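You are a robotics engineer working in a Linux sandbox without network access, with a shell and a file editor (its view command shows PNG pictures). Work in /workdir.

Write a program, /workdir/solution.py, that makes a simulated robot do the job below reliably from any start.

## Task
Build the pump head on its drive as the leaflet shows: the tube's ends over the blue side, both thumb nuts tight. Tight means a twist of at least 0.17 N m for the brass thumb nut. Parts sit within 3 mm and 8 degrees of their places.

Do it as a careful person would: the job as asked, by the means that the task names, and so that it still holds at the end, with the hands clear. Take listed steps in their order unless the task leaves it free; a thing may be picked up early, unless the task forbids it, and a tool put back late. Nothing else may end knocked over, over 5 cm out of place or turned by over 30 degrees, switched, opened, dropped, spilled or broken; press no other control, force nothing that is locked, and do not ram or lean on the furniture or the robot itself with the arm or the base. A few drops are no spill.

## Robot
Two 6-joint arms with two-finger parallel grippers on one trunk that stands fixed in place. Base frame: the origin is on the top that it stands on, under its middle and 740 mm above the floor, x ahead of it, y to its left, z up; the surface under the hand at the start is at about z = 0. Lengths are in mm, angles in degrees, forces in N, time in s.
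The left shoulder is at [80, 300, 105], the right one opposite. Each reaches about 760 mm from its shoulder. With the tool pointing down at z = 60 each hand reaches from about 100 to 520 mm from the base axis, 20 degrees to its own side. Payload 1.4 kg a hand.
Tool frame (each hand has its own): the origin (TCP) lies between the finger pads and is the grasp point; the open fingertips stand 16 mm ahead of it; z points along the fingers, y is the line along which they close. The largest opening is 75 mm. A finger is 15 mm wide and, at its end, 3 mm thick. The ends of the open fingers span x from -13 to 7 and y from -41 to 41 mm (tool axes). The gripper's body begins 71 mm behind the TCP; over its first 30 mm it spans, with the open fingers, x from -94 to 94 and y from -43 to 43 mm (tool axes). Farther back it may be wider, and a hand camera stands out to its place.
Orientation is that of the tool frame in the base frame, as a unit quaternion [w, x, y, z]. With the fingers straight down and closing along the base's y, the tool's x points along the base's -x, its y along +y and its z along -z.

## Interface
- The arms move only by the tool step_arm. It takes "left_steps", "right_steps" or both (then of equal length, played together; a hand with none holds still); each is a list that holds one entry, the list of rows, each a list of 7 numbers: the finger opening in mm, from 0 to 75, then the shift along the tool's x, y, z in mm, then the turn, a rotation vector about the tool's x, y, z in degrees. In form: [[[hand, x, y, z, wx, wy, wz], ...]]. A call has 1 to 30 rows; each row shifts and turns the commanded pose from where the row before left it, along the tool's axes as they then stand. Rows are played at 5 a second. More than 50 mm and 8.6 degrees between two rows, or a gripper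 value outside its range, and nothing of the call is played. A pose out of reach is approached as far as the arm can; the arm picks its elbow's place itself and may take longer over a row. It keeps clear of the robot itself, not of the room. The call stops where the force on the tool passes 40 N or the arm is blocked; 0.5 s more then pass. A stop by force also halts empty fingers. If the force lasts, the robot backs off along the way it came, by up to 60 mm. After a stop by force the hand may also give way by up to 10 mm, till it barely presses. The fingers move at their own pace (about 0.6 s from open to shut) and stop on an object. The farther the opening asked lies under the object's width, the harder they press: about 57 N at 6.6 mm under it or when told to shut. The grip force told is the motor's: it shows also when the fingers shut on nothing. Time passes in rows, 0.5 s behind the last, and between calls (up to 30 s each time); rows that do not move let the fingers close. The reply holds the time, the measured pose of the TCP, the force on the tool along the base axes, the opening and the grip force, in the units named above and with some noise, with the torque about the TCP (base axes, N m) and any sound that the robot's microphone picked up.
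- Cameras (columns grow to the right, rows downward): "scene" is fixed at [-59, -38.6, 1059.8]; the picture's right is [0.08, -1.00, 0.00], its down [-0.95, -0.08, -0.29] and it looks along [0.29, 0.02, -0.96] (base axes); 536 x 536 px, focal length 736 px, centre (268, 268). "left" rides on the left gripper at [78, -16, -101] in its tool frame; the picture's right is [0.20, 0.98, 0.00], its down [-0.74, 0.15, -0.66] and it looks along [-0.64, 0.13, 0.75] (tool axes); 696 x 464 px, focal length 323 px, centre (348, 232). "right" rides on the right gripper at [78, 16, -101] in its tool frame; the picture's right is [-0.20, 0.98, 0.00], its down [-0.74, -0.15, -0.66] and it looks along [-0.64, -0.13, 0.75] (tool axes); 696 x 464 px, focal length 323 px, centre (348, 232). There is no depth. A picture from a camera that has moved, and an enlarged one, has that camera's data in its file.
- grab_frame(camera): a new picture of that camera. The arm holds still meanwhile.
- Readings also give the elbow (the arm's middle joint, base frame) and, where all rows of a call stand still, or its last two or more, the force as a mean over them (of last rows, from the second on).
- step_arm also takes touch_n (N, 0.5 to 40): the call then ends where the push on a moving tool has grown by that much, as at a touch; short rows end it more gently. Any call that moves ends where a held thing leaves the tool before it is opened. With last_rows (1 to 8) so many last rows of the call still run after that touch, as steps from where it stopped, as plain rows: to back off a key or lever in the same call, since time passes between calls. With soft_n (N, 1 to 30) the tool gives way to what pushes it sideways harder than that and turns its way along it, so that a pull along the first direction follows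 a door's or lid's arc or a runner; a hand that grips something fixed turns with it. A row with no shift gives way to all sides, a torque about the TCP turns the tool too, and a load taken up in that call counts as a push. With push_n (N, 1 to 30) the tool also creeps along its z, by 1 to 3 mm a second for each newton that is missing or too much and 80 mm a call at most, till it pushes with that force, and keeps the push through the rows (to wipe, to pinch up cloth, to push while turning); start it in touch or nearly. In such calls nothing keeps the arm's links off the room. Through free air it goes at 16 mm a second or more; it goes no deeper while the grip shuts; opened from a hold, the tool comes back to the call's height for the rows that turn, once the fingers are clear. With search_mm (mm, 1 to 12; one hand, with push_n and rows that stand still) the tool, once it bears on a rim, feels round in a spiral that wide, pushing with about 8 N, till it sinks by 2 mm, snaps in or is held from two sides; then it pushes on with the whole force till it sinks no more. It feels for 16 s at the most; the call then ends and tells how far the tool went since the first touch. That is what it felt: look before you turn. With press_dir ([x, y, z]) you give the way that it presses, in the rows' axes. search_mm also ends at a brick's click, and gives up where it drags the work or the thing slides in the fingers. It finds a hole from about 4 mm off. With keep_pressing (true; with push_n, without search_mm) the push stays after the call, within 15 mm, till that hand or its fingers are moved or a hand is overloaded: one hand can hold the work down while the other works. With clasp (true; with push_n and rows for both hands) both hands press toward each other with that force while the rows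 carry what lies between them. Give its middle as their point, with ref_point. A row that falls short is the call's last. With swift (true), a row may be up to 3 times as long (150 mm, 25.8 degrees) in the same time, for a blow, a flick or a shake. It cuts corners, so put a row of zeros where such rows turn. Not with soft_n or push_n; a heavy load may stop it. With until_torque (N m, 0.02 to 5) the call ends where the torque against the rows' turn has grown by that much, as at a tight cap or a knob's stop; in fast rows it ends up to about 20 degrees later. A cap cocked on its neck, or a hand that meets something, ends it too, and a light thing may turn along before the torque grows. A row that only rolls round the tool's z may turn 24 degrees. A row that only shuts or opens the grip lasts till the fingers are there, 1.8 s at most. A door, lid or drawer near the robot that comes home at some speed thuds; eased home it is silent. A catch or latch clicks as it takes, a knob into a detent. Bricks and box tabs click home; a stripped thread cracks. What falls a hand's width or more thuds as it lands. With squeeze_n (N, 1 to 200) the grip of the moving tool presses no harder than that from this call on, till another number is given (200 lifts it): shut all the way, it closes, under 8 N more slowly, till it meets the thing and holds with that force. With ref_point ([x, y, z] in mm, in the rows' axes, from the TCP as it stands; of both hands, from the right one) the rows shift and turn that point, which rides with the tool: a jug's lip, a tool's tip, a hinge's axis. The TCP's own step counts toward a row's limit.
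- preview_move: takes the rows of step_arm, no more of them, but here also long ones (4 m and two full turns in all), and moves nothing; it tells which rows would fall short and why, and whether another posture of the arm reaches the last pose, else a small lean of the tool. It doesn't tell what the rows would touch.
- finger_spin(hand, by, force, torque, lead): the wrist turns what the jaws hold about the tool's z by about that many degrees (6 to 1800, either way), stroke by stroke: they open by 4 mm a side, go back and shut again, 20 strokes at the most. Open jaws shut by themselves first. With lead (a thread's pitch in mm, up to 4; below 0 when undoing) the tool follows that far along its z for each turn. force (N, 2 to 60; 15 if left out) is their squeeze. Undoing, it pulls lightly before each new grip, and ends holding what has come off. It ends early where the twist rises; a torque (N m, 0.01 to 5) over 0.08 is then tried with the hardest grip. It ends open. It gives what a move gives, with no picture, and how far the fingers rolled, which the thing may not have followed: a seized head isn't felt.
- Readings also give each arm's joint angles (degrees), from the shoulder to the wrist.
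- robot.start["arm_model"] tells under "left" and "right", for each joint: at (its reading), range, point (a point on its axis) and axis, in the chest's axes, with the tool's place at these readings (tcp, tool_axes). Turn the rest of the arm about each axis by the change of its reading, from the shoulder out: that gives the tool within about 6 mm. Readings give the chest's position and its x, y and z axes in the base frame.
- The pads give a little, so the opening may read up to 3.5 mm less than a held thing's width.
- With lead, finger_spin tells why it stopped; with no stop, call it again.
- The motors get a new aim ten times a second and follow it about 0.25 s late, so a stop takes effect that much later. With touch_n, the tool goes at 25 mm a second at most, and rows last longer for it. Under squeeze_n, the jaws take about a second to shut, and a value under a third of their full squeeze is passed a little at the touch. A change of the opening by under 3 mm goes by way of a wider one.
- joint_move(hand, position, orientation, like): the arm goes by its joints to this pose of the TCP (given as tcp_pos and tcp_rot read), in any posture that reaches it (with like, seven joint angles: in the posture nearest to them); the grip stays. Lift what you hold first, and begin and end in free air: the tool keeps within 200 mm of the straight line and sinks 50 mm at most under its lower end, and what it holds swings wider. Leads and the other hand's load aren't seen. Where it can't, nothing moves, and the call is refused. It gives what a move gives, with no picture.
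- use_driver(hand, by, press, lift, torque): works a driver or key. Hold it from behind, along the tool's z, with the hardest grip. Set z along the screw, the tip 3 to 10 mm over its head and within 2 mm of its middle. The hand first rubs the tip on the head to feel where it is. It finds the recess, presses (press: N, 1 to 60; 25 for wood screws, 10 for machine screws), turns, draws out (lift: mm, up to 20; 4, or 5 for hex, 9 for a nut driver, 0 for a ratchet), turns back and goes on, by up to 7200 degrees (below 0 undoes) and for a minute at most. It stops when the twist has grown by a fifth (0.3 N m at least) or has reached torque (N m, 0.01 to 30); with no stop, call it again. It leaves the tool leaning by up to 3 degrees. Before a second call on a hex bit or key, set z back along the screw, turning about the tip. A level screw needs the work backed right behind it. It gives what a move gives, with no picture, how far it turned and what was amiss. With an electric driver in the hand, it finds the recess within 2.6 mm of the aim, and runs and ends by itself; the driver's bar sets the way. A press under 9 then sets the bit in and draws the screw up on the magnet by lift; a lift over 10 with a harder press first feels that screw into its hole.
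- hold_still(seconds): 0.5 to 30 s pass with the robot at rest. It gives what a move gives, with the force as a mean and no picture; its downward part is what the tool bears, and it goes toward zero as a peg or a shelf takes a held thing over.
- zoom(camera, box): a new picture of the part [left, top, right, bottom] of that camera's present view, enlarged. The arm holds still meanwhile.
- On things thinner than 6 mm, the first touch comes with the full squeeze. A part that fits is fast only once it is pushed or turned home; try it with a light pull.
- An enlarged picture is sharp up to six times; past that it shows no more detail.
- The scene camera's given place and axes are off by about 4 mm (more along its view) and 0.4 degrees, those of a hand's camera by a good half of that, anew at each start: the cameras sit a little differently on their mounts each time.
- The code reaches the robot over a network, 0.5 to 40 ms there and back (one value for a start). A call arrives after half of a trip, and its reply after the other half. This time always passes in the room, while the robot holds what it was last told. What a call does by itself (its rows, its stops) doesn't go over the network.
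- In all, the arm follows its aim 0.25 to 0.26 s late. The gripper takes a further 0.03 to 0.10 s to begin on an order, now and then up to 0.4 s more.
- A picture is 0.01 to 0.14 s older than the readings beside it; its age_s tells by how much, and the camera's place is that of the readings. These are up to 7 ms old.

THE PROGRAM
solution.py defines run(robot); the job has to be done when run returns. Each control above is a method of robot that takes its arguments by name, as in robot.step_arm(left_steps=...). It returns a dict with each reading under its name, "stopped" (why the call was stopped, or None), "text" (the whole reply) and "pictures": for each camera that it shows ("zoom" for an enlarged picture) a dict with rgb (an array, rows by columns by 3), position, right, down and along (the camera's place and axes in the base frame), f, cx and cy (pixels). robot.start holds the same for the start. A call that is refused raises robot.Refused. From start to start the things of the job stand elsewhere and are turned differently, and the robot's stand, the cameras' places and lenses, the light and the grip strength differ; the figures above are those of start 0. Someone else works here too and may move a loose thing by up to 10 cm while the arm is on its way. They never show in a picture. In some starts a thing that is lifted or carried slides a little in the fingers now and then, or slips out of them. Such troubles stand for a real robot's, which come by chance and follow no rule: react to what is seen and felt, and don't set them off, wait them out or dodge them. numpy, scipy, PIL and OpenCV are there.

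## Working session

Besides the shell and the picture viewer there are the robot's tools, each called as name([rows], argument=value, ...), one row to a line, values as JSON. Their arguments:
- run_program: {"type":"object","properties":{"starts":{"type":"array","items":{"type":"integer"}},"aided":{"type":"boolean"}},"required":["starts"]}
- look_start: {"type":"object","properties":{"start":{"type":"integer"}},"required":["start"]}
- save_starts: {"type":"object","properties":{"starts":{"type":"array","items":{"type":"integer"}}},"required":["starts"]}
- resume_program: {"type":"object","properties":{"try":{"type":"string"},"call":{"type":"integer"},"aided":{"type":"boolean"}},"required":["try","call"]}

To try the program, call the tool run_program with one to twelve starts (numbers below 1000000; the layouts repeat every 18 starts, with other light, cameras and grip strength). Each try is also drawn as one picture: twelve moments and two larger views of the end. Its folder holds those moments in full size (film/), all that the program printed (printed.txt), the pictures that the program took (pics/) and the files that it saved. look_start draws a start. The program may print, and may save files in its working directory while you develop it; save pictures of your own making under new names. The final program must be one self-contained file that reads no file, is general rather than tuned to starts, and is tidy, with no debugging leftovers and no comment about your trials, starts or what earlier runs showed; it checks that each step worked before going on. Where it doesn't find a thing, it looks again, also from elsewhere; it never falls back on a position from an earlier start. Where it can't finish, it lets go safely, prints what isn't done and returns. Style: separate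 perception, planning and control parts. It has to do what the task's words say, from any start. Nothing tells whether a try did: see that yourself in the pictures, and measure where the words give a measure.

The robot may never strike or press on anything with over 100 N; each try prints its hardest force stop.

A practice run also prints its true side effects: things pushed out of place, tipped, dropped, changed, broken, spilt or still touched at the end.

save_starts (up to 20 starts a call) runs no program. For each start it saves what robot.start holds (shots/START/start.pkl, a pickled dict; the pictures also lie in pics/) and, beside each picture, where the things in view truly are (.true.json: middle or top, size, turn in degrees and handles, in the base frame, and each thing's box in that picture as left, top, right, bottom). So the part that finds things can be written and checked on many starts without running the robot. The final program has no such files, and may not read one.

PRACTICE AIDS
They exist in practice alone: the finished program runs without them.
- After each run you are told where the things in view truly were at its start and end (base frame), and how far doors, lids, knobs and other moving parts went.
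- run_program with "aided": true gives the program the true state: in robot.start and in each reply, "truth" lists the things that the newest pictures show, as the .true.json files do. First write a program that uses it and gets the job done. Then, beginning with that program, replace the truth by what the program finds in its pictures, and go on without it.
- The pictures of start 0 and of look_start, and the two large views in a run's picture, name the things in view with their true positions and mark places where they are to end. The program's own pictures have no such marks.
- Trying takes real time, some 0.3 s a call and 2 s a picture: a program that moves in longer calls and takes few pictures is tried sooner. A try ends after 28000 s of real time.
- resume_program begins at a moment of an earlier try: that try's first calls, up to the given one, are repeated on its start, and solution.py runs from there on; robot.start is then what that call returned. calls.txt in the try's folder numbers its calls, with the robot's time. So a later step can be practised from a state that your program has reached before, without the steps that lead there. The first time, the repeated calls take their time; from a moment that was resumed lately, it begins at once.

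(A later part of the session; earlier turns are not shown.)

View /workdir/tmp/a.png

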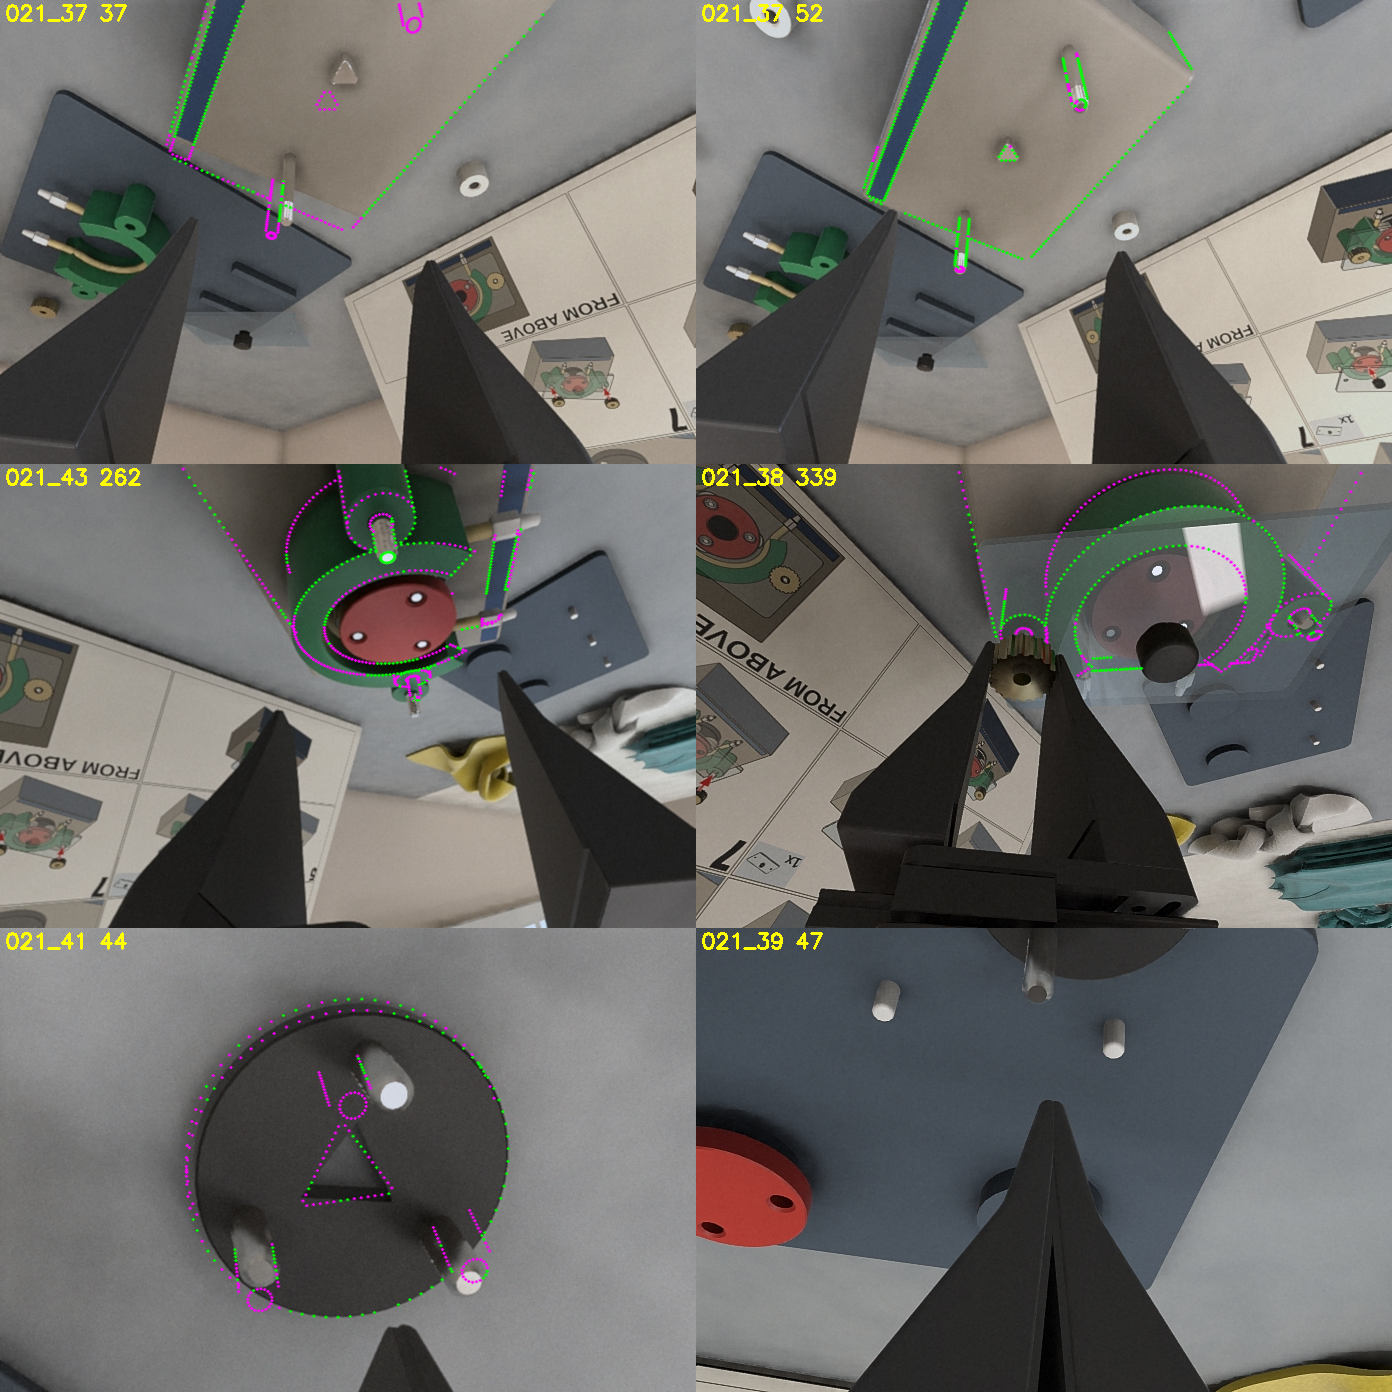

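```bash
cd /workdir && cut -c1-175 runs/021_start39/trace.txt | awk '$1>=12 && $1<=84' | grep -v -E "examine|choose|get_clear|see_drive|drive s" | head -75; python3 tmp/fits.py 021_39:18,39,43,74,78,82
```

```text
  12     3s     scan from [ -47.   69. 1055.] cpu 27 ((leaflet[621.3 97.1 -1.1] y-93.8 t0.1 drive[313.9 79.1 -5.2] y-85.6 t0.1 housing board[348.3 -206.7 0.4] y-85.8 t0.2 roto
  12     3s  mount (seat[ 0.  0. 58.])
  12     3s    plan (seat[ 0.  0. 58.])
  12     3s    plan -> (left rotor[240.3 327.5 4.4] y0.7 t5.9 seat[ 0.  0. 58.]) cpu 28
  12     3s   l meet_drive ()
  13    33s     l travel -> q [41. 21. 71. 84. 90.  0.] at [313.  81. 161.]
  14    33s       match fingertips s0.90 v1.0 pic14 moved [ 3.2 -2.6 -3.9 -0.1 -0.   0.1]
  16    33s   l pick (rotor[240.3 327.5 4.4] y0.7 t5.9 seat[ 0.  0. 58.])
  17    36s     l travel -> q [  6. -23. 134.  69.  88. -92.] at [242. 326.  79.]
  18    36s       match rotor s0.69 v1.0 pic18 moved [  6.9  -3.  -11.2  -3.7   1.7  48.7]
  19    36s       refine rotor s0.39 v1.0 pic19 moved [ 0.6 -0.2  1.5  0.1  0.3  1.3]
  19    36s       match rotor s0.38 v0.9 pic19 moved [ 0.6 -0.4 -1.1  1.4  3.8  1.4]
  19    36s     SETBACK in see_loose the rotor is not where it was
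  19    36s  recover ()
  24    43s  mount (seat[ 0.  0. 58.])
  24    43s    plan (seat[ 0.  0. 58.])
  24    43s      search ((rotor) 16)
  25    47s       l travel -> q [ -7. -28. 101.  82.  90.  -0.] at [242. 329. 234.]
  26    52s       r travel -> q [ 90.  20.  67.  85.  90. -55.] at [ 97.  58. 182.]
  27    52s         match fingertips s0.73 v1.0 pic27 moved [-1.6 -2.9 -0.5  0.  -0.   0. ]
  32    52s       scan from [151. -15. 274.] cpu 1 ((rotor[236.9 332.5 5.7] y0.1 t9.7) ())
  32    52s    plan -> (left rotor[236.9 332.5 5.7] y0.1 t9.7 seat[ 0.  0. 58.]) cpu 31
  33    58s   r travel -> q [ -8. -28. 100.  82.  90.  -0.] at [ 235. -325.  237.]
  33    58s   l pick (rotor[236.9 332.5 5.7] y0.1 t9.7 seat[ 0.  0. 58.])
  34    60s     l travel -> q [-11. -23. 119.  73.  86.  -9.] at [234. 333. 136.]
  35    60s       match rotor s0.95 v1.0 pic35 moved [ 11.4  -8.9 -14.7   0.4  -1.1 -59.8]
  36    60s       refine rotor s0.91 v1.0 pic36 moved [-0.1  0.   0.  -0.2 -0.4  0. ]
  36    60s       match rotor board s0.96 v0.8 pic35 moved [-10.6   5.6   0.    0.2   0.7   0.3]
  36    60s     l see_loose -> rotor[248.0 337.4 5.8] y0.3 t10.8
  38    64s     >> step_arm ['time: 64.4', "left hand out of reach, approached as far as the arm can: row 4 (row 4: the arm would meet the robot's body; short by 7.0 mm and 1.
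  38    64s     l settle -> miss [ 5.05  1.14 10.75] rot [-0.12 -1.51 -0.02]
  39    64s       refine rotor s0.85 v1.0 pic39 moved [-0.  -0.5 -0.4  0.  -0.  -0.1]
  40    66s     >> step_arm ['time: 65.5', "left hand out of reach, approached as far as the arm can: row 3 (row 3: the arm would meet the robot's body; short by 7.0 mm and 1.
  41    66s     >> step_arm ['time: 66.2', "left hand out of reach, approached as far as the arm can: row 1 (row 1: the arm would meet the robot's body; short by 6.0 mm and 2.
  42    67s     >> step_arm ['time: 67.0', "left hand out of reach, approached as far as the arm can: row 1 (row 1: the arm would meet the robot's body; short by 7.0 mm and 2.
  43    68s     >> step_arm ['time: 67.7', "left hand out of reach, approached as far as the arm can: row 1 (row 1: the arm would meet the robot's body; short by 7.0 mm and 2.
  43    68s     l settle -> miss [5.12 1.76 9.81] rot [-0.57 -2.   -0.46]
  44    68s     >> step_arm ['time: 68.4', "left hand out of reach, approached as far as the arm can: row 1 (row 1: the arm would meet the robot's body; short by 3.0 mm and 0.
  46    72s     !! stopped step_arm stopped in row 8 (left hand): the held thing left the tool; the commanded pose is now the measured one
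  47    72s     SETBACK in see_held the rotor is not in the hand as it should be
  47    72s  recover ()
  52    78s  mount (seat[ 0.  0. 58.])
  52    78s    plan (seat[ 0.  0. 58.])
  52    78s      search ((rotor) 16)
  53    81s       l travel -> q [-10.  -0.  96.  85.  90.  55.] at [313. 312. 162.]
  58    81s       scan from [293. 233. 255.] cpu 2 (() (rotor[337.7 517.1 2.2] y74.6 t3.3 rotor[508.8 577.1 8.0] y0.4 t2.2))
  68    81s       scan from [ -47.   69. 1055.] cpu 2 ((rotor[238.4 333.8 0.8] y11.2 t7.6) ())
  68    81s    plan -> (left rotor[238.4 333.8 0.8] y11.2 t7.6 seat[ 0.  0. 58.]) cpu 38
  68    81s   l pick (rotor[238.4 333.8 0.8] y11.2 t7.6 seat[ 0.  0. 58.])
  69    88s     l travel -> q [-13. -19. 119.  74.  83. -10.] at [236. 334. 129.]
  70    88s       match rotor s0.92 v1.0 pic70 moved [ 12.4  -5.2  -9.    0.7  -3.7 -59.8]
  71    88s       refine rotor s0.90 v1.0 pic71 moved [ 0.   0.  -0.3 -0.1 -0.2 -0.2]
  71    88s       match rotor board s0.95 v0.8 pic70 moved [-0.1  0.  -4.6  0.1 -0.1 -0.2]
  71    88s     l see_loose -> rotor[244.5 343.8 0.9] y11.4 t9.8
  73    93s     >> step_arm ['time: 92.9', "left hand out of reach, approached as far as the arm can: row 4 (row 4: the arm would meet the robot's body; short by 7.0 mm and 1.
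  73    93s     l settle -> miss [ 3.75 -0.08  8.08] rot [-0.1  -1.36 -0.03]
  74    93s       refine rotor s0.83 v1.0 pic74 moved [-1.1 -0.4  0.2  0.  -0.1 -0. ]
  75    94s     >> step_arm ['time: 94.2', "left hand out of reach, approached as far as the arm can: row 4 (row 4: the arm would meet the robot's body; short by 7.0 mm and 1.
  76    95s     >> step_arm ['time: 95.0', "left hand out of reach, approached as far as the arm can: row 1 (row 1: the arm would meet the robot's body; short by 6.0 mm and 2.
  77    96s     >> step_arm ['time: 95.7', "left hand out of reach, approached as far as the arm can: row 1 (row 1: the arm would meet the robot's body; short by 6.0 mm and 2.
  78    96s     >> step_arm ['time: 96.4', "left hand out of reach, approached as far as the arm can: row 1 (row 1: the arm would meet the robot's body; short by 6.0 mm and 2.
  78    96s     l settle -> miss [4.49 1.62 7.25] rot [-0.12 -1.51 -0.49]
  79    97s     >> step_arm ['time: 97.1', "left hand out of reach, approached as far as the arm can: row 1 (row 1: the arm would meet the robot's body; short by 3.0 mm and 0.
  82   101s     SETBACK in see_held the rotor is not in the hand as it should be
  82   101s  recover ()
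  84   103s     >> step_arm ['time: 102.8', "left joints allow a turn about the tool's z of: [110.0, -150.0]", 'heard: thud']Traceback (most recent call last):
  File "/workdir/tmp/fits.py", line 37, in <module>
    if not es: v=view_of(run,c);im=draw(v,[])
                 ~~~~~~~^^^^^^^
  File "/workdir/tmp/fits.py", line 12, in view_of
    f=fs[cs.index(call)][:-4]
         ~~~~~~~~^^^^^^
ValueError: 43 is not in list
```

View /workdir/runs/021_start39/film.png

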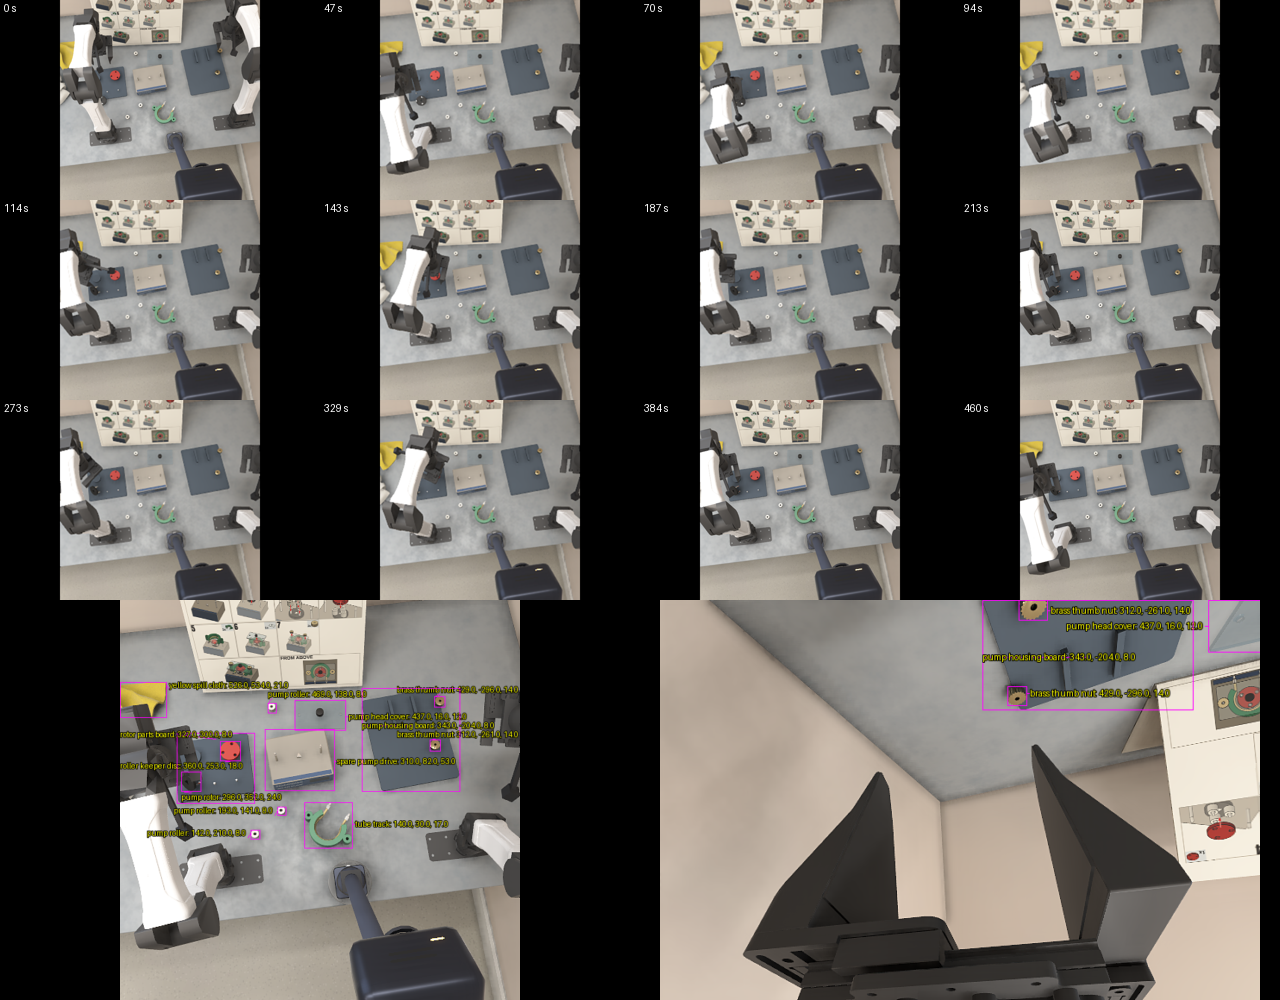

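```bash
cd /workdir && wc -l src/*.py
```

```text
  142 src/a_geom.py
  168 src/b_shapes.py
  169 src/c_models.py
  230 src/d_fit.py
  162 src/e_find.py
   88 src/f_camera.py
  119 src/g_space.py
  242 src/h_plan.py
  156 src/k_arm.py
  374 src/m_worker.py
  190 src/z_job.py
 2040 total
```

```bash
cd /workdir && cat src/a_geom.py src/b_shapes.py src/c_models.py
```

```text
import copy
import functools
import itertools
import math

import cv2
import numpy as np
from scipy.spatial import ConvexHull, KDTree
from scipy.spatial.transform import Rotation

HANDS = ("left", "right")
UP = np.array([0.0, 0.0, 1.0])


def unit(v):
    v = np.asarray(v, float)
    return v / np.maximum(np.linalg.norm(v, axis=-1, keepdims=True), 1e-12)


def first(items):
    return items[0]


def wrap(angle, period=360.0):
    return (angle + period / 2) % period - period / 2


def rot(vector_deg):
    return cv2.Rodrigues(np.radians(np.asarray(vector_deg, float)))[0]


def rotvec(matrix):
    return Rotation.from_matrix(matrix[:3, :3]).as_rotvec(degrees=True)


def pose(position=(0, 0, 0), rotation=None, yaw=0.0):
    out = np.eye(4)
    out[:3, :3] = rot([0, 0, yaw]) if rotation is None else rotation
    out[:3, 3] = position
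    return out


def inv(frame):
    turn = frame[:3, :3].T
    return pose(-turn @ frame[:3, 3], turn)


def apply(frame, points):
    return np.asarray(points, float) @ frame[:3, :3].T + frame[:3, 3]


def shifted(frame, shift):
    out = np.array(frame)
    out[..., :3, 3] += shift
    return out


def turned(frame, vector_deg, pivot):
    turn = rot(vector_deg)
    return pose(pivot - turn @ pivot, turn) @ frame


def yaw_of(frame):
    return math.degrees(math.atan2(frame[1, 0] - frame[0, 1], frame[0, 0] + frame[1, 1]))


def tilt_of(frame):
    return math.degrees(math.acos(np.clip(frame[2, 2], -1, 1)))


def tool_down(heading, lean=0.0):
    """Fingers down, the hand camera looking along the heading; a lean swings the fingertips that way."""
    return rot([0, 0, heading]) @ rot([0, 180 - lean, 0])


class Kinematics:
    """Closed-form kinematics of one arm; the bias is how far its joints truly stand from their readings."""

    def __init__(self, model, chest):
        keep = [0, 1, 3, 4, 5, 6]
        self.at = np.array(model["at"])[keep]
        self.limits = np.array(model["range"])[keep]
        self.points = np.array(model["point"])[keep] + chest
        self.axes = unit(np.array(model["axis"])[keep])
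        u, _, vt = np.linalg.svd(np.array(model["tool_axes"]).T)
        self.tool = pose(np.array(model["tcp"]) + chest, u @ vt)
        self.side = -np.sign(self.axes[0, 2])
        self.bias = np.zeros(6)
        square = np.array([0, 0, 90, 90, 90, 0.0])
        tool, points, _ = self.chain(square)
        self.base = points[0, :2]
        self.shoulder = points[1] - [*self.base, 0]
        self.upper = points[2, 2] - points[1, 2]
        fore = points[3] - points[2]
        self.fore = math.hypot(fore[0], fore[2])
        self.crank = math.atan2(fore[0], fore[2])
        self.link = points[3, 2] - points[4, 2]
        self.wrist = apply(inv(tool), [points[5, 0], points[5, 1], points[4, 2]])

    def chain(self, joints):
        """Tool pose, and a point and direction for each joint's axis."""
        frame, points, axes = np.eye(4), [], []
        for point, axis, turn in zip(self.points, self.axes, joints + self.bias - self.at):
            points.append(apply(frame, point))
            axes.append(frame[:3, :3] @ axis)
            matrix = rot(axis * turn)
            frame = frame @ pose(point - matrix @ point, matrix)
        return frame @ self.tool, np.array(points), np.array(axes)

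    def forward(self, joints):
        return self.chain(joints)[0]

    def jacobian(self, joints):
        """Shift (mm) and turn (degrees) of the tool for one degree of each joint."""
        tool, points, axes = self.chain(joints)
        return np.vstack([np.radians(np.cross(axes, tool[:3, 3] - points)).T, axes.T])

    def inverse(self, frames):
        """Joint angles for one pose or a stack of poses; not-a-number where it is too far."""
        x, z = frames[..., :3, 0], frames[..., :3, 2]
        wrist = frames[..., :3, :3] @ self.wrist + frames[..., :3, 3] - [*self.base, 0]
        azimuth = np.arctan2(wrist[..., 1], wrist[..., 0])
        c, s = np.cos(azimuth), np.sin(azimuth)
        out, across = np.stack([c, s, 0 * c], -1), np.stack([-s, c, 0 * c], -1)
        pitch = np.arctan2((z * out).sum(-1), z[..., 2]) % (2 * np.pi)
        swing = np.arcsin(np.clip((z * across).sum(-1), -1, 1))
        r = np.hypot(wrist[..., 0], wrist[..., 1]) - self.shoulder[0] - self.link * np.sin(pitch)
        h = wrist[..., 2] - self.shoulder[2] - self.link * np.cos(pitch)
        with np.errstate(invalid="ignore"):
            bend = np.arccos((r * r + h * h - self.upper ** 2 - self.fore ** 2) / (2 * self.upper * self.fore))
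        lift = np.arctan2(r, h) - np.arctan2(self.fore * np.sin(bend), self.upper + self.fore * np.cos(bend))
        elbow = bend - self.crank + np.pi / 2
        normal = out * np.cos(pitch)[..., None] - UP * np.sin(pitch)[..., None]
        roll = np.arctan2((np.cross(normal, x) * z).sum(-1), (normal * x).sum(-1))
        return np.degrees(np.stack([-self.side * azimuth, lift, elbow, pitch - lift - elbow,
                                    np.pi / 2 + self.side * swing, -self.side * roll], -1)) - self.bias

    def margin(self, joints):
        """Degrees to the nearest joint limit or to a stretched elbow; negative where out of reach."""
        low = np.maximum(self.limits[:, 0], [-150, -90, 24, -90, 0, -180])
        room = np.minimum(joints - low, self.limits[:, 1] - joints).min(-1)
        return np.nan_to_num(room, nan=-90.0)


# ---------------------------------------------------------------- shapes

def around(radius, z, centre=(0, 0), start=0.0, end=360.0, count=16):
    angles = np.radians(np.linspace(start, end, count, endpoint=end - start < 360))
    return np.stack([centre[0] + radius * np.cos(angles), centre[1] + radius * np.sin(angles),
                     np.full(count, float(z))], -1)


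def cylinder(radius, low, high, centre=(0, 0), count=16):
    return np.vstack([around(radius, z, centre, count=count) for z in (low, high)])


def block(xs, ys, zs):
    return np.array([[x, y, z] for x in xs for y in ys for z in zs], float)


class Solid:
    """A union of convex pieces, each given by its corners."""

    def __init__(self, pieces):
        self.pieces = [np.asarray(piece, float) for piece in pieces]
        planes = [np.unique(ConvexHull(piece).equations.round(5), axis=0) for piece in self.pieces]
        self.starts = np.cumsum([0] + [len(p) for p in planes[:-1]])
        self.planes = np.vstack(planes)
        corners = np.vstack(self.pieces)
        self.low, self.high = corners.min(0), corners.max(0)

    def distance(self, points, reach=40.0):
        """Signed distance of points, never too large, and cut off at the reach."""
        out = np.full(points.shape[:-1], reach)
        near = ((points > self.low - reach) & (points < self.high + reach)).all(-1)
        if near.any():
            heights = points[near] @ self.planes[:, :3].T + self.planes[:, 3]
            out[near] = np.minimum(np.maximum.reduceat(heights, self.starts, 1).min(1), reach)
        return out

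    def gaps(self, points, reach):
        """For each piece, the distance of the nearest point, cut off at the reach."""
        near = points[((points > self.low - reach) & (points < self.high + reach)).all(-1)]
        heights = near @ self.planes[:, :3].T + self.planes[:, 3]
        return np.maximum.reduceat(heights, self.starts, 1).min(0, initial=reach)

    def hides(self, points, eye, grown):
        """Which points the solid, grown by so many millimetres, hides from the eye."""
        height = points @ self.planes[:, :3].T + self.planes[:, 3] - grown
        rate = (eye - points) @ self.planes[:, :3].T
        cross = -height / np.where(np.abs(rate) < 1e-9, 1e-9, rate)
        enter = np.maximum.reduceat(np.where(rate <= -1e-9, cross, 0.0), self.starts, 1)
        leave = np.minimum.reduceat(np.where(rate > -1e-9, cross, 1.0), self.starts, 1)
        return (np.maximum(enter, 0) < np.minimum(leave, 1)).any(1)

    def cloud(self, step):
        """Points on the surface, about a step apart."""
        points = []
        for piece in self.pieces:
            for triangle in piece[ConvexHull(piece).simplices]:
                n = int(np.linalg.norm(triangle - np.roll(triangle, 1, 0), axis=1).max() / step * 1.5) + 1
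                i, j = np.triu_indices(n + 1)
                points.append(np.stack([i, j - i, n - j], 1) @ triangle / n)
        points = np.vstack(self.pieces + points)
        return points[np.unique(np.floor(points / step), axis=0, return_index=True)[1]]


# What an edge looks like: the colour mix that is higher on its inner side. ANY takes every step in colour.
ANY = (0.0, 0.0, 0.0)
LIGHT = (0.33, 0.34, 0.33)
DARK = (-0.33, -0.34, -0.33)
RED = (0.7, -0.35, -0.35)
GREEN = (-0.7, 0.8, -0.1)
BLUE = (-0.8, 0.0, 0.5)
WARM = (1.0, 0.0, -1.0)


class Edge:
    """A fixed edge: points along it, and at each the way toward its outer side."""

    def __init__(self, points, tangents, outward, look, weight, sunk=0.0):
        self.points, self.tangents, self.outward = np.broadcast_arrays(points, unit(tangents), outward)
        self.look, self.weight, self.sunk = look, weight, sunk

    def seen_from(self, eye):
        return self.points, self.tangents, self.outward


class Outline(Edge):
    """Where the view grazes a round rod; for a rounded corner, only on the quarter that faces the given way."""

    def __init__(self, start, end, radius, look, weight=1.0, facing=None, step=2.0):
        axis = line(start, end, UP, look, weight, step)
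        super().__init__(axis.points, axis.tangents, axis.outward, look, weight)
        self.radius, self.facing = radius, facing

    def seen_from(self, eye):
        axis = self.tangents[0]
        toward = eye - self.points[0]
        toward = toward - axis * (toward @ axis)
        sine = min(self.radius / max(np.linalg.norm(toward), 1e-6), 1.0)
        normals = [unit(toward) * sine + side * math.sqrt(1 - sine * sine) * np.cross(axis, unit(toward))
                   for side in (1, -1)]
        normals = [n for n in normals if sine < 0.9 and (self.facing is None or n @ unit(self.facing) > 0.7)]
        outward = np.repeat(np.reshape(normals, (-1, 3)), len(self.points), 0)
        points = np.tile(self.points, (len(normals), 1)) + self.radius * outward
        return points, np.broadcast_to(axis, points.shape), outward


class Raised:
    """An edge of a part that stands so high on the thing that carries it."""

    def __init__(self, edge, height, weight):
        self.edge, self.shift = edge, UP * height
        self.look, self.weight, self.sunk = edge.look, edge.weight * weight, edge.sunk

    def seen_from(self, eye):
        points, tangents, outward = self.edge.seen_from(eye - self.shift)
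        return points + self.shift, tangents, outward


def line(start, end, outward, look, weight=1.0, step=2.0):
    start, end = np.array(start, float), np.array(end, float)
    count = max(3, int(np.linalg.norm(end - start) / step))
    share = (np.arange(count)[:, None] + 0.5) / count
    return Edge(start + share * (end - start), end - start, np.array(outward, float), look, weight)


def ring(radius, z, look, centre=(0, 0), weight=1.0, start=0.0, end=360.0, step=2.0, sunk=0.0):
    count = max(20, int(radius * math.radians(end - start) / step))
    points = around(radius, z, centre, start, end, count)
    outward = unit(points - [*centre, z])
    return Edge(points, np.cross(UP, outward), outward, look, weight, sunk)


def polygon(corners, look, weight=1.0, step=2.0, trim=0.5):
    """The sides of a level polygon whose corners run counterclockwise."""
    corners = np.array(corners, float)
    return [line(a + trim * unit(b - a), b - trim * unit(b - a), np.cross(unit(b - a), UP), look, weight, step)
            for a, b in zip(corners, np.roll(corners, -1, 0))]


def knurl(root, tip, z, look, weight=1.0, teeth=20, foot=6.5, crest=2.3):
    """The toothed outline of a knurled rim; foot and crest are a tooth's half widths in degrees."""
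    corners = np.array([around(r, z, start=360 * i / teeth + a, end=360 * i / teeth + a, count=1)[0] for i in range(teeth)
                        for r, a in ((root, -foot), (tip, -crest), (tip, crest), (root, foot))])
    sides = np.roll(corners, -1, 0) - corners
    return Edge(corners + sides / 2, sides, np.cross(unit(sides), UP), look, weight)


def rectangle(x0, x1, y0, y1, z):
    return [[x0, y0, z], [x1, y0, z], [x1, y1, z], [x0, y1, z]]


def upright(radius, low, high, look, centre=(0, 0), weight=1.0, step=2.0):
    return Outline([*centre, low], [*centre, high], radius, look, weight, step=step)


class Model:
    """A thing's shape in its own frame (origin under its middle), with the edges that a camera can follow."""

    def __init__(self, name, pieces, edges, period=360.0, height=None):
        self.name, self.solid, self.edges, self.period = name, Solid(pieces), edges, period
        self.height = height or self.solid.high[2]
        self.corners = np.vstack(pieces)
        self.radius = np.linalg.norm(self.corners[:, :2], axis=1).max()

    def cloud(self):
        return self.solid.cloud(max(6.0, self.radius / 6))


DECK = 58.0
STUD_TOP = DECK + 46
STUDS = [(-54.0, 0.0), (54.0, 0.0)]
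PINS = [tuple(p[:2]) for p in around(18.0, 0, start=90, end=450, count=3)]


def triangle(radius, z):
    return around(radius, z, start=90, end=450, count=3)


def drive_model():
    edges = polygon(rectangle(-70, 70, -57.1, -47.1, DECK + 0.1), BLUE, 1.5)
    corners = np.array(rectangle(-70.5, 70.5, -55.4, 55.4, DECK - 4.5))
    for a, b in zip(corners, np.roll(corners, -1, 0)):
        edges.append(Outline(a, b, 4.5, ANY, facing=np.cross(unit(b - a), UP) + UP, step=3.0))
        edges.append(Outline(a, [*a[:2], 8], 4.5, ANY, 0.5, facing=np.sign(a * [1, 1, 0]), step=3.0))
    for centre in STUDS:
        edges += [upright(3, DECK + 4, STUD_TOP - 2, ANY, centre, step=1.5), ring(2.05, STUD_TOP, ANY, centre, 0.3)]
    edges += polygon(triangle(6.9, DECK + 7.5), ANY, 0.3, trim=1.5)
    body = np.vstack([block((-74.5, 74.5), (-59.5, 59.5), (0, DECK - 4)), block((-71, 71), (-56, 56), (0, DECK))])
    shaft = np.vstack([triangle(7.5, DECK), triangle(6.5, DECK + 7)])
    return Model("drive", [body, shaft] + [cylinder(3, DECK, STUD_TOP - 1, c, 8) for c in STUDS], edges)


def rotor_model():
    edges = [ring(25, 7.6, ANY), ring(25, 0.5, DARK), upright(25, 0.5, 7.5, DARK)]
    edges += polygon(triangle(8.66, 8), ANY, step=1.0)
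    for centre in PINS:
        edges += [upright(3, 10, 28, ANY, centre, step=1.5), ring(1.8, 31, ANY, centre, 0.4)]
    return Model("rotor", [cylinder(25, 0, 7.7)] + [cylinder(3, 8, 29.5, c, 8) for c in PINS], edges, 120.0, 31.0)


def roller_model():
    edges = [ring(9.53, 15.4, ANY, weight=0.8, step=1.0), ring(9.0, 16, ANY, step=1.0),
             ring(9.53, 0.55, ANY, weight=0.5, step=1.0), upright(9.53, 1, 15, ANY, step=1.0),
             ring(3.28, 14.8, ANY, weight=0.8, step=0.7, sunk=1.0), ring(4.35, 16, ANY, weight=0.5, step=0.7)]
    return Model("roller", [np.vstack([cylinder(9.5, 0, 15.4), around(9.0, 16)])], edges, 0.0)


def disc_model():
    edges = [ring(25, 7.5, RED), ring(25, 0.45, RED), upright(25, 0.5, 7.5, RED)]
    for centre in PINS:
        edges += [ring(3.4, 7, ANY, centre, sunk=1.3), ring(4.45, 8, ANY, centre, 0.4)]
    return Model("disc", [cylinder(25, 0, 7.6)], edges, 120.0, 8.0)


def track_model():
    arc = dict(start=-40.0, end=220.0)
    edges = [ring(44.6, 34, ANY, **arc), ring(32.5, 34, ANY, **arc), ring(44.6, 0, GREEN, weight=0.5, **arc)]
    for angle in arc.values():
        a, b = (around(r, 34, start=angle, end=angle, count=1)[0] for r in (33.5, 43.5))
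        edges.append(line(a, b, (0, -1, 0), ANY))
    for centre in STUDS:
        edges += [ring(10, 34, ANY, centre), ring(3.4, 34, DARK, centre), upright(10, 1, 33, ANY, centre, 0.5)]
    steps = np.linspace(*arc.values(), 14)
    pieces = [np.vstack([around(r, z, start=a, end=b, count=2) for r in (33, 44.6) for z in (0, 34)])
              for a, b in zip(steps, steps[1:])]
    pieces += [cylinder(10, 0, 34, c, 12) for c in STUDS]
    pieces += [block((x - 4, x + 4), (-59, -22), (12, 20)) for x in (-27, 27)]
    return Model("track", pieces, edges)


def cover_model():
    edges = [side for z in (0, 5) for side in polygon(rectangle(-66, 66, -40, 40, z), ANY, step=3.0, trim=5)]
    edges += [ring(10, 21.5, ANY, step=1.5), ring(10, 11, DARK, step=1.5), upright(10, 11, 21.5, DARK)]
    edges += [ring(3.5, 5, ANY, centre, 0.5) for centre in STUDS]
    return Model("cover", [block((-66, 66), (-40, 40), (0, 5)), cylinder(10, 10, 22)], edges, 180.0, 23.0)


def nut_model():
    edges = [knurl(11.4, 12.5, 15, ANY), knurl(11.4, 12.5, 4, ANY, 0.5), ring(3.3, 15, ANY, weight=0.4, step=0.7)]
    return Model("nut", [cylinder(11.8, 4, 15), cylinder(7, 0, 4, count=8)], edges, 18.0)


def board_model(name, x, y, pieces, edges):
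    edges = edges + polygon(rectangle(-x, x, -y, y, 6), ANY, 0.5, step=5.0, trim=10)
    edges += polygon(rectangle(-x, x, -y, y, 0), DARK, step=5.0, trim=10)
    return Model(name, [block((-x, x), (-y, y), (0, 6))] + pieces, edges)


def rotor_board_model():
    stands, pegs = [(-48, 33), (48, 33)], [(-55, -43), (0, -43), (55, -43)]
    return board_model("rotor board", 95, 80, [cylinder(20, 6, 14, c, 12) for c in stands]
                       + [cylinder(3, 6, 15, c, 6) for c in pegs],
                       [ring(20, 14, ANY, c, 0.3, step=5.0) for c in stands] + [ring(2.5, 15, LIGHT, c, 0.2) for c in pegs])


def housing_board_model():
    return board_model("housing board", 100, 125, [block((x - 4, x + 4), (40, 110), (6, 16)) for x in (-30, 30)],
                       [side for x in (-30, 30) for side in polygon(rectangle(x - 4, x + 4, 40, 110, 16), ANY, 0.3, 4.0)])


def leaflet_model():
    corners = np.array([[-210, -96, 0], [210, -96, 0], [210, 50, 265], [-210, 50, 265]], float)
    edges = [line(a, b, a + b - 2 * corners.mean(0), look, step=6.0)
             for a, b, look in zip(corners, np.roll(corners, -1, 0), (LIGHT, ANY, ANY, ANY))]
    return Model("leaflet", [np.vstack([corners, block((-210, 210), (96,), (0,))])], edges)


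def fingertips_model():
    edges = []
    for s in (1, -1):
        y = 37.5 * s
        edges += [line((6, y, 16), (-3.3, y, 16), UP, DARK, step=0.8), line((-5.3, y, 14.9), (-22.3, y, -5), (-1, 0, 0), DARK),
                  line((7, y + 0.5 * s, 16), (7, y + 2.3 * s, 16), UP, DARK),
                  line((7, y + 2.97 * s, 14.9), (7, y + 6.26 * s, -4.9), (0, s, 0), DARK, step=1.5)]
    return Model("fingertips", [block((-30, -29), (-1, 1), (-70, -69))], edges, height=1.0)


FINGERTIPS, BOARDS = fingertips_model(), (rotor_board_model(), housing_board_model())
DRIVE, ROTOR, ROLLER, DISC = drive_model(), rotor_model(), roller_model(), disc_model()
TRACK, COVER, NUT = track_model(), cover_model(), nut_model()
DRIVE_WITH_TRACK = Model("drive", DRIVE.solid.pieces + [piece + UP * DECK for piece in TRACK.solid.pieces],
                         DRIVE.edges + [Raised(edge, DECK, 0.7) for edge in TRACK.edges], height=DRIVE.height)
PARTS = (ROTOR, ROLLER, DISC, TRACK, COVER, NUT)
KNOB = Solid(COVER.solid.pieces[1:])
LEAFLET = leaflet_model()


def finger_pieces(side, opening):
    """A finger as stacked wedges; each level is its z, how far it reaches back along x, and its thickness."""
    levels = [(16, -4.5, 2.9), (-6, -23.5, 6.6), (-35, -52, 20), (-50, -98, 26), (-70, -98, 26)]
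    rims = [block((back, 7), (side * opening / 2, side * (opening / 2 + thick)), (z,)) for z, back, thick in levels]
    return [np.vstack(pair) for pair in zip(rims, rims[1:])]


@functools.lru_cache(maxsize=None)
def hand_solid(opening):
    return Solid(finger_pieces(1, opening) + finger_pieces(-1, opening)
                 + [block((-94, 7), (-43, 43), (-86, -60)), cylinder(30, -200, -86, (-44, 0), 8)])


class Thing:
    """A model at its place in the base frame."""

    def __init__(self, model, frame):
        self.model, self.frame = model, frame
        self.mounted = False

    @property
    def corners(self):
        return apply(self.frame, self.model.corners)

    @property
    def middle(self):
        return apply(self.frame, UP * self.model.height / 2)

    @property
    def lying(self):
        return tilt_of(self.frame) > 45

    @property
    def screen(self):
        return KNOB if self.model is COVER else self.model.solid, self.frame, 0.3

    def distance(self, point, reach=40.0):
        return self.model.solid.distance(apply(inv(self.frame), [point]), reach)[0]

    def repeats(self, other):
        """Whether the two are of one kind and take up the same room."""
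        return self.model is other.model and np.linalg.norm(self.middle - other.middle) < 1.5 * self.model.radius

    def may_be(self, other, view):
        """Whether the two are alike and lie on nearly one line of sight."""
        alike = self.model is other.model or {self.model, other.model} == set(BOARDS)
        aside = np.linalg.norm(np.cross(other.middle - self.middle, unit(self.middle - view.eye)))
        return alike and aside < min(self.model.radius, 60) + 8 * view.doubt
```

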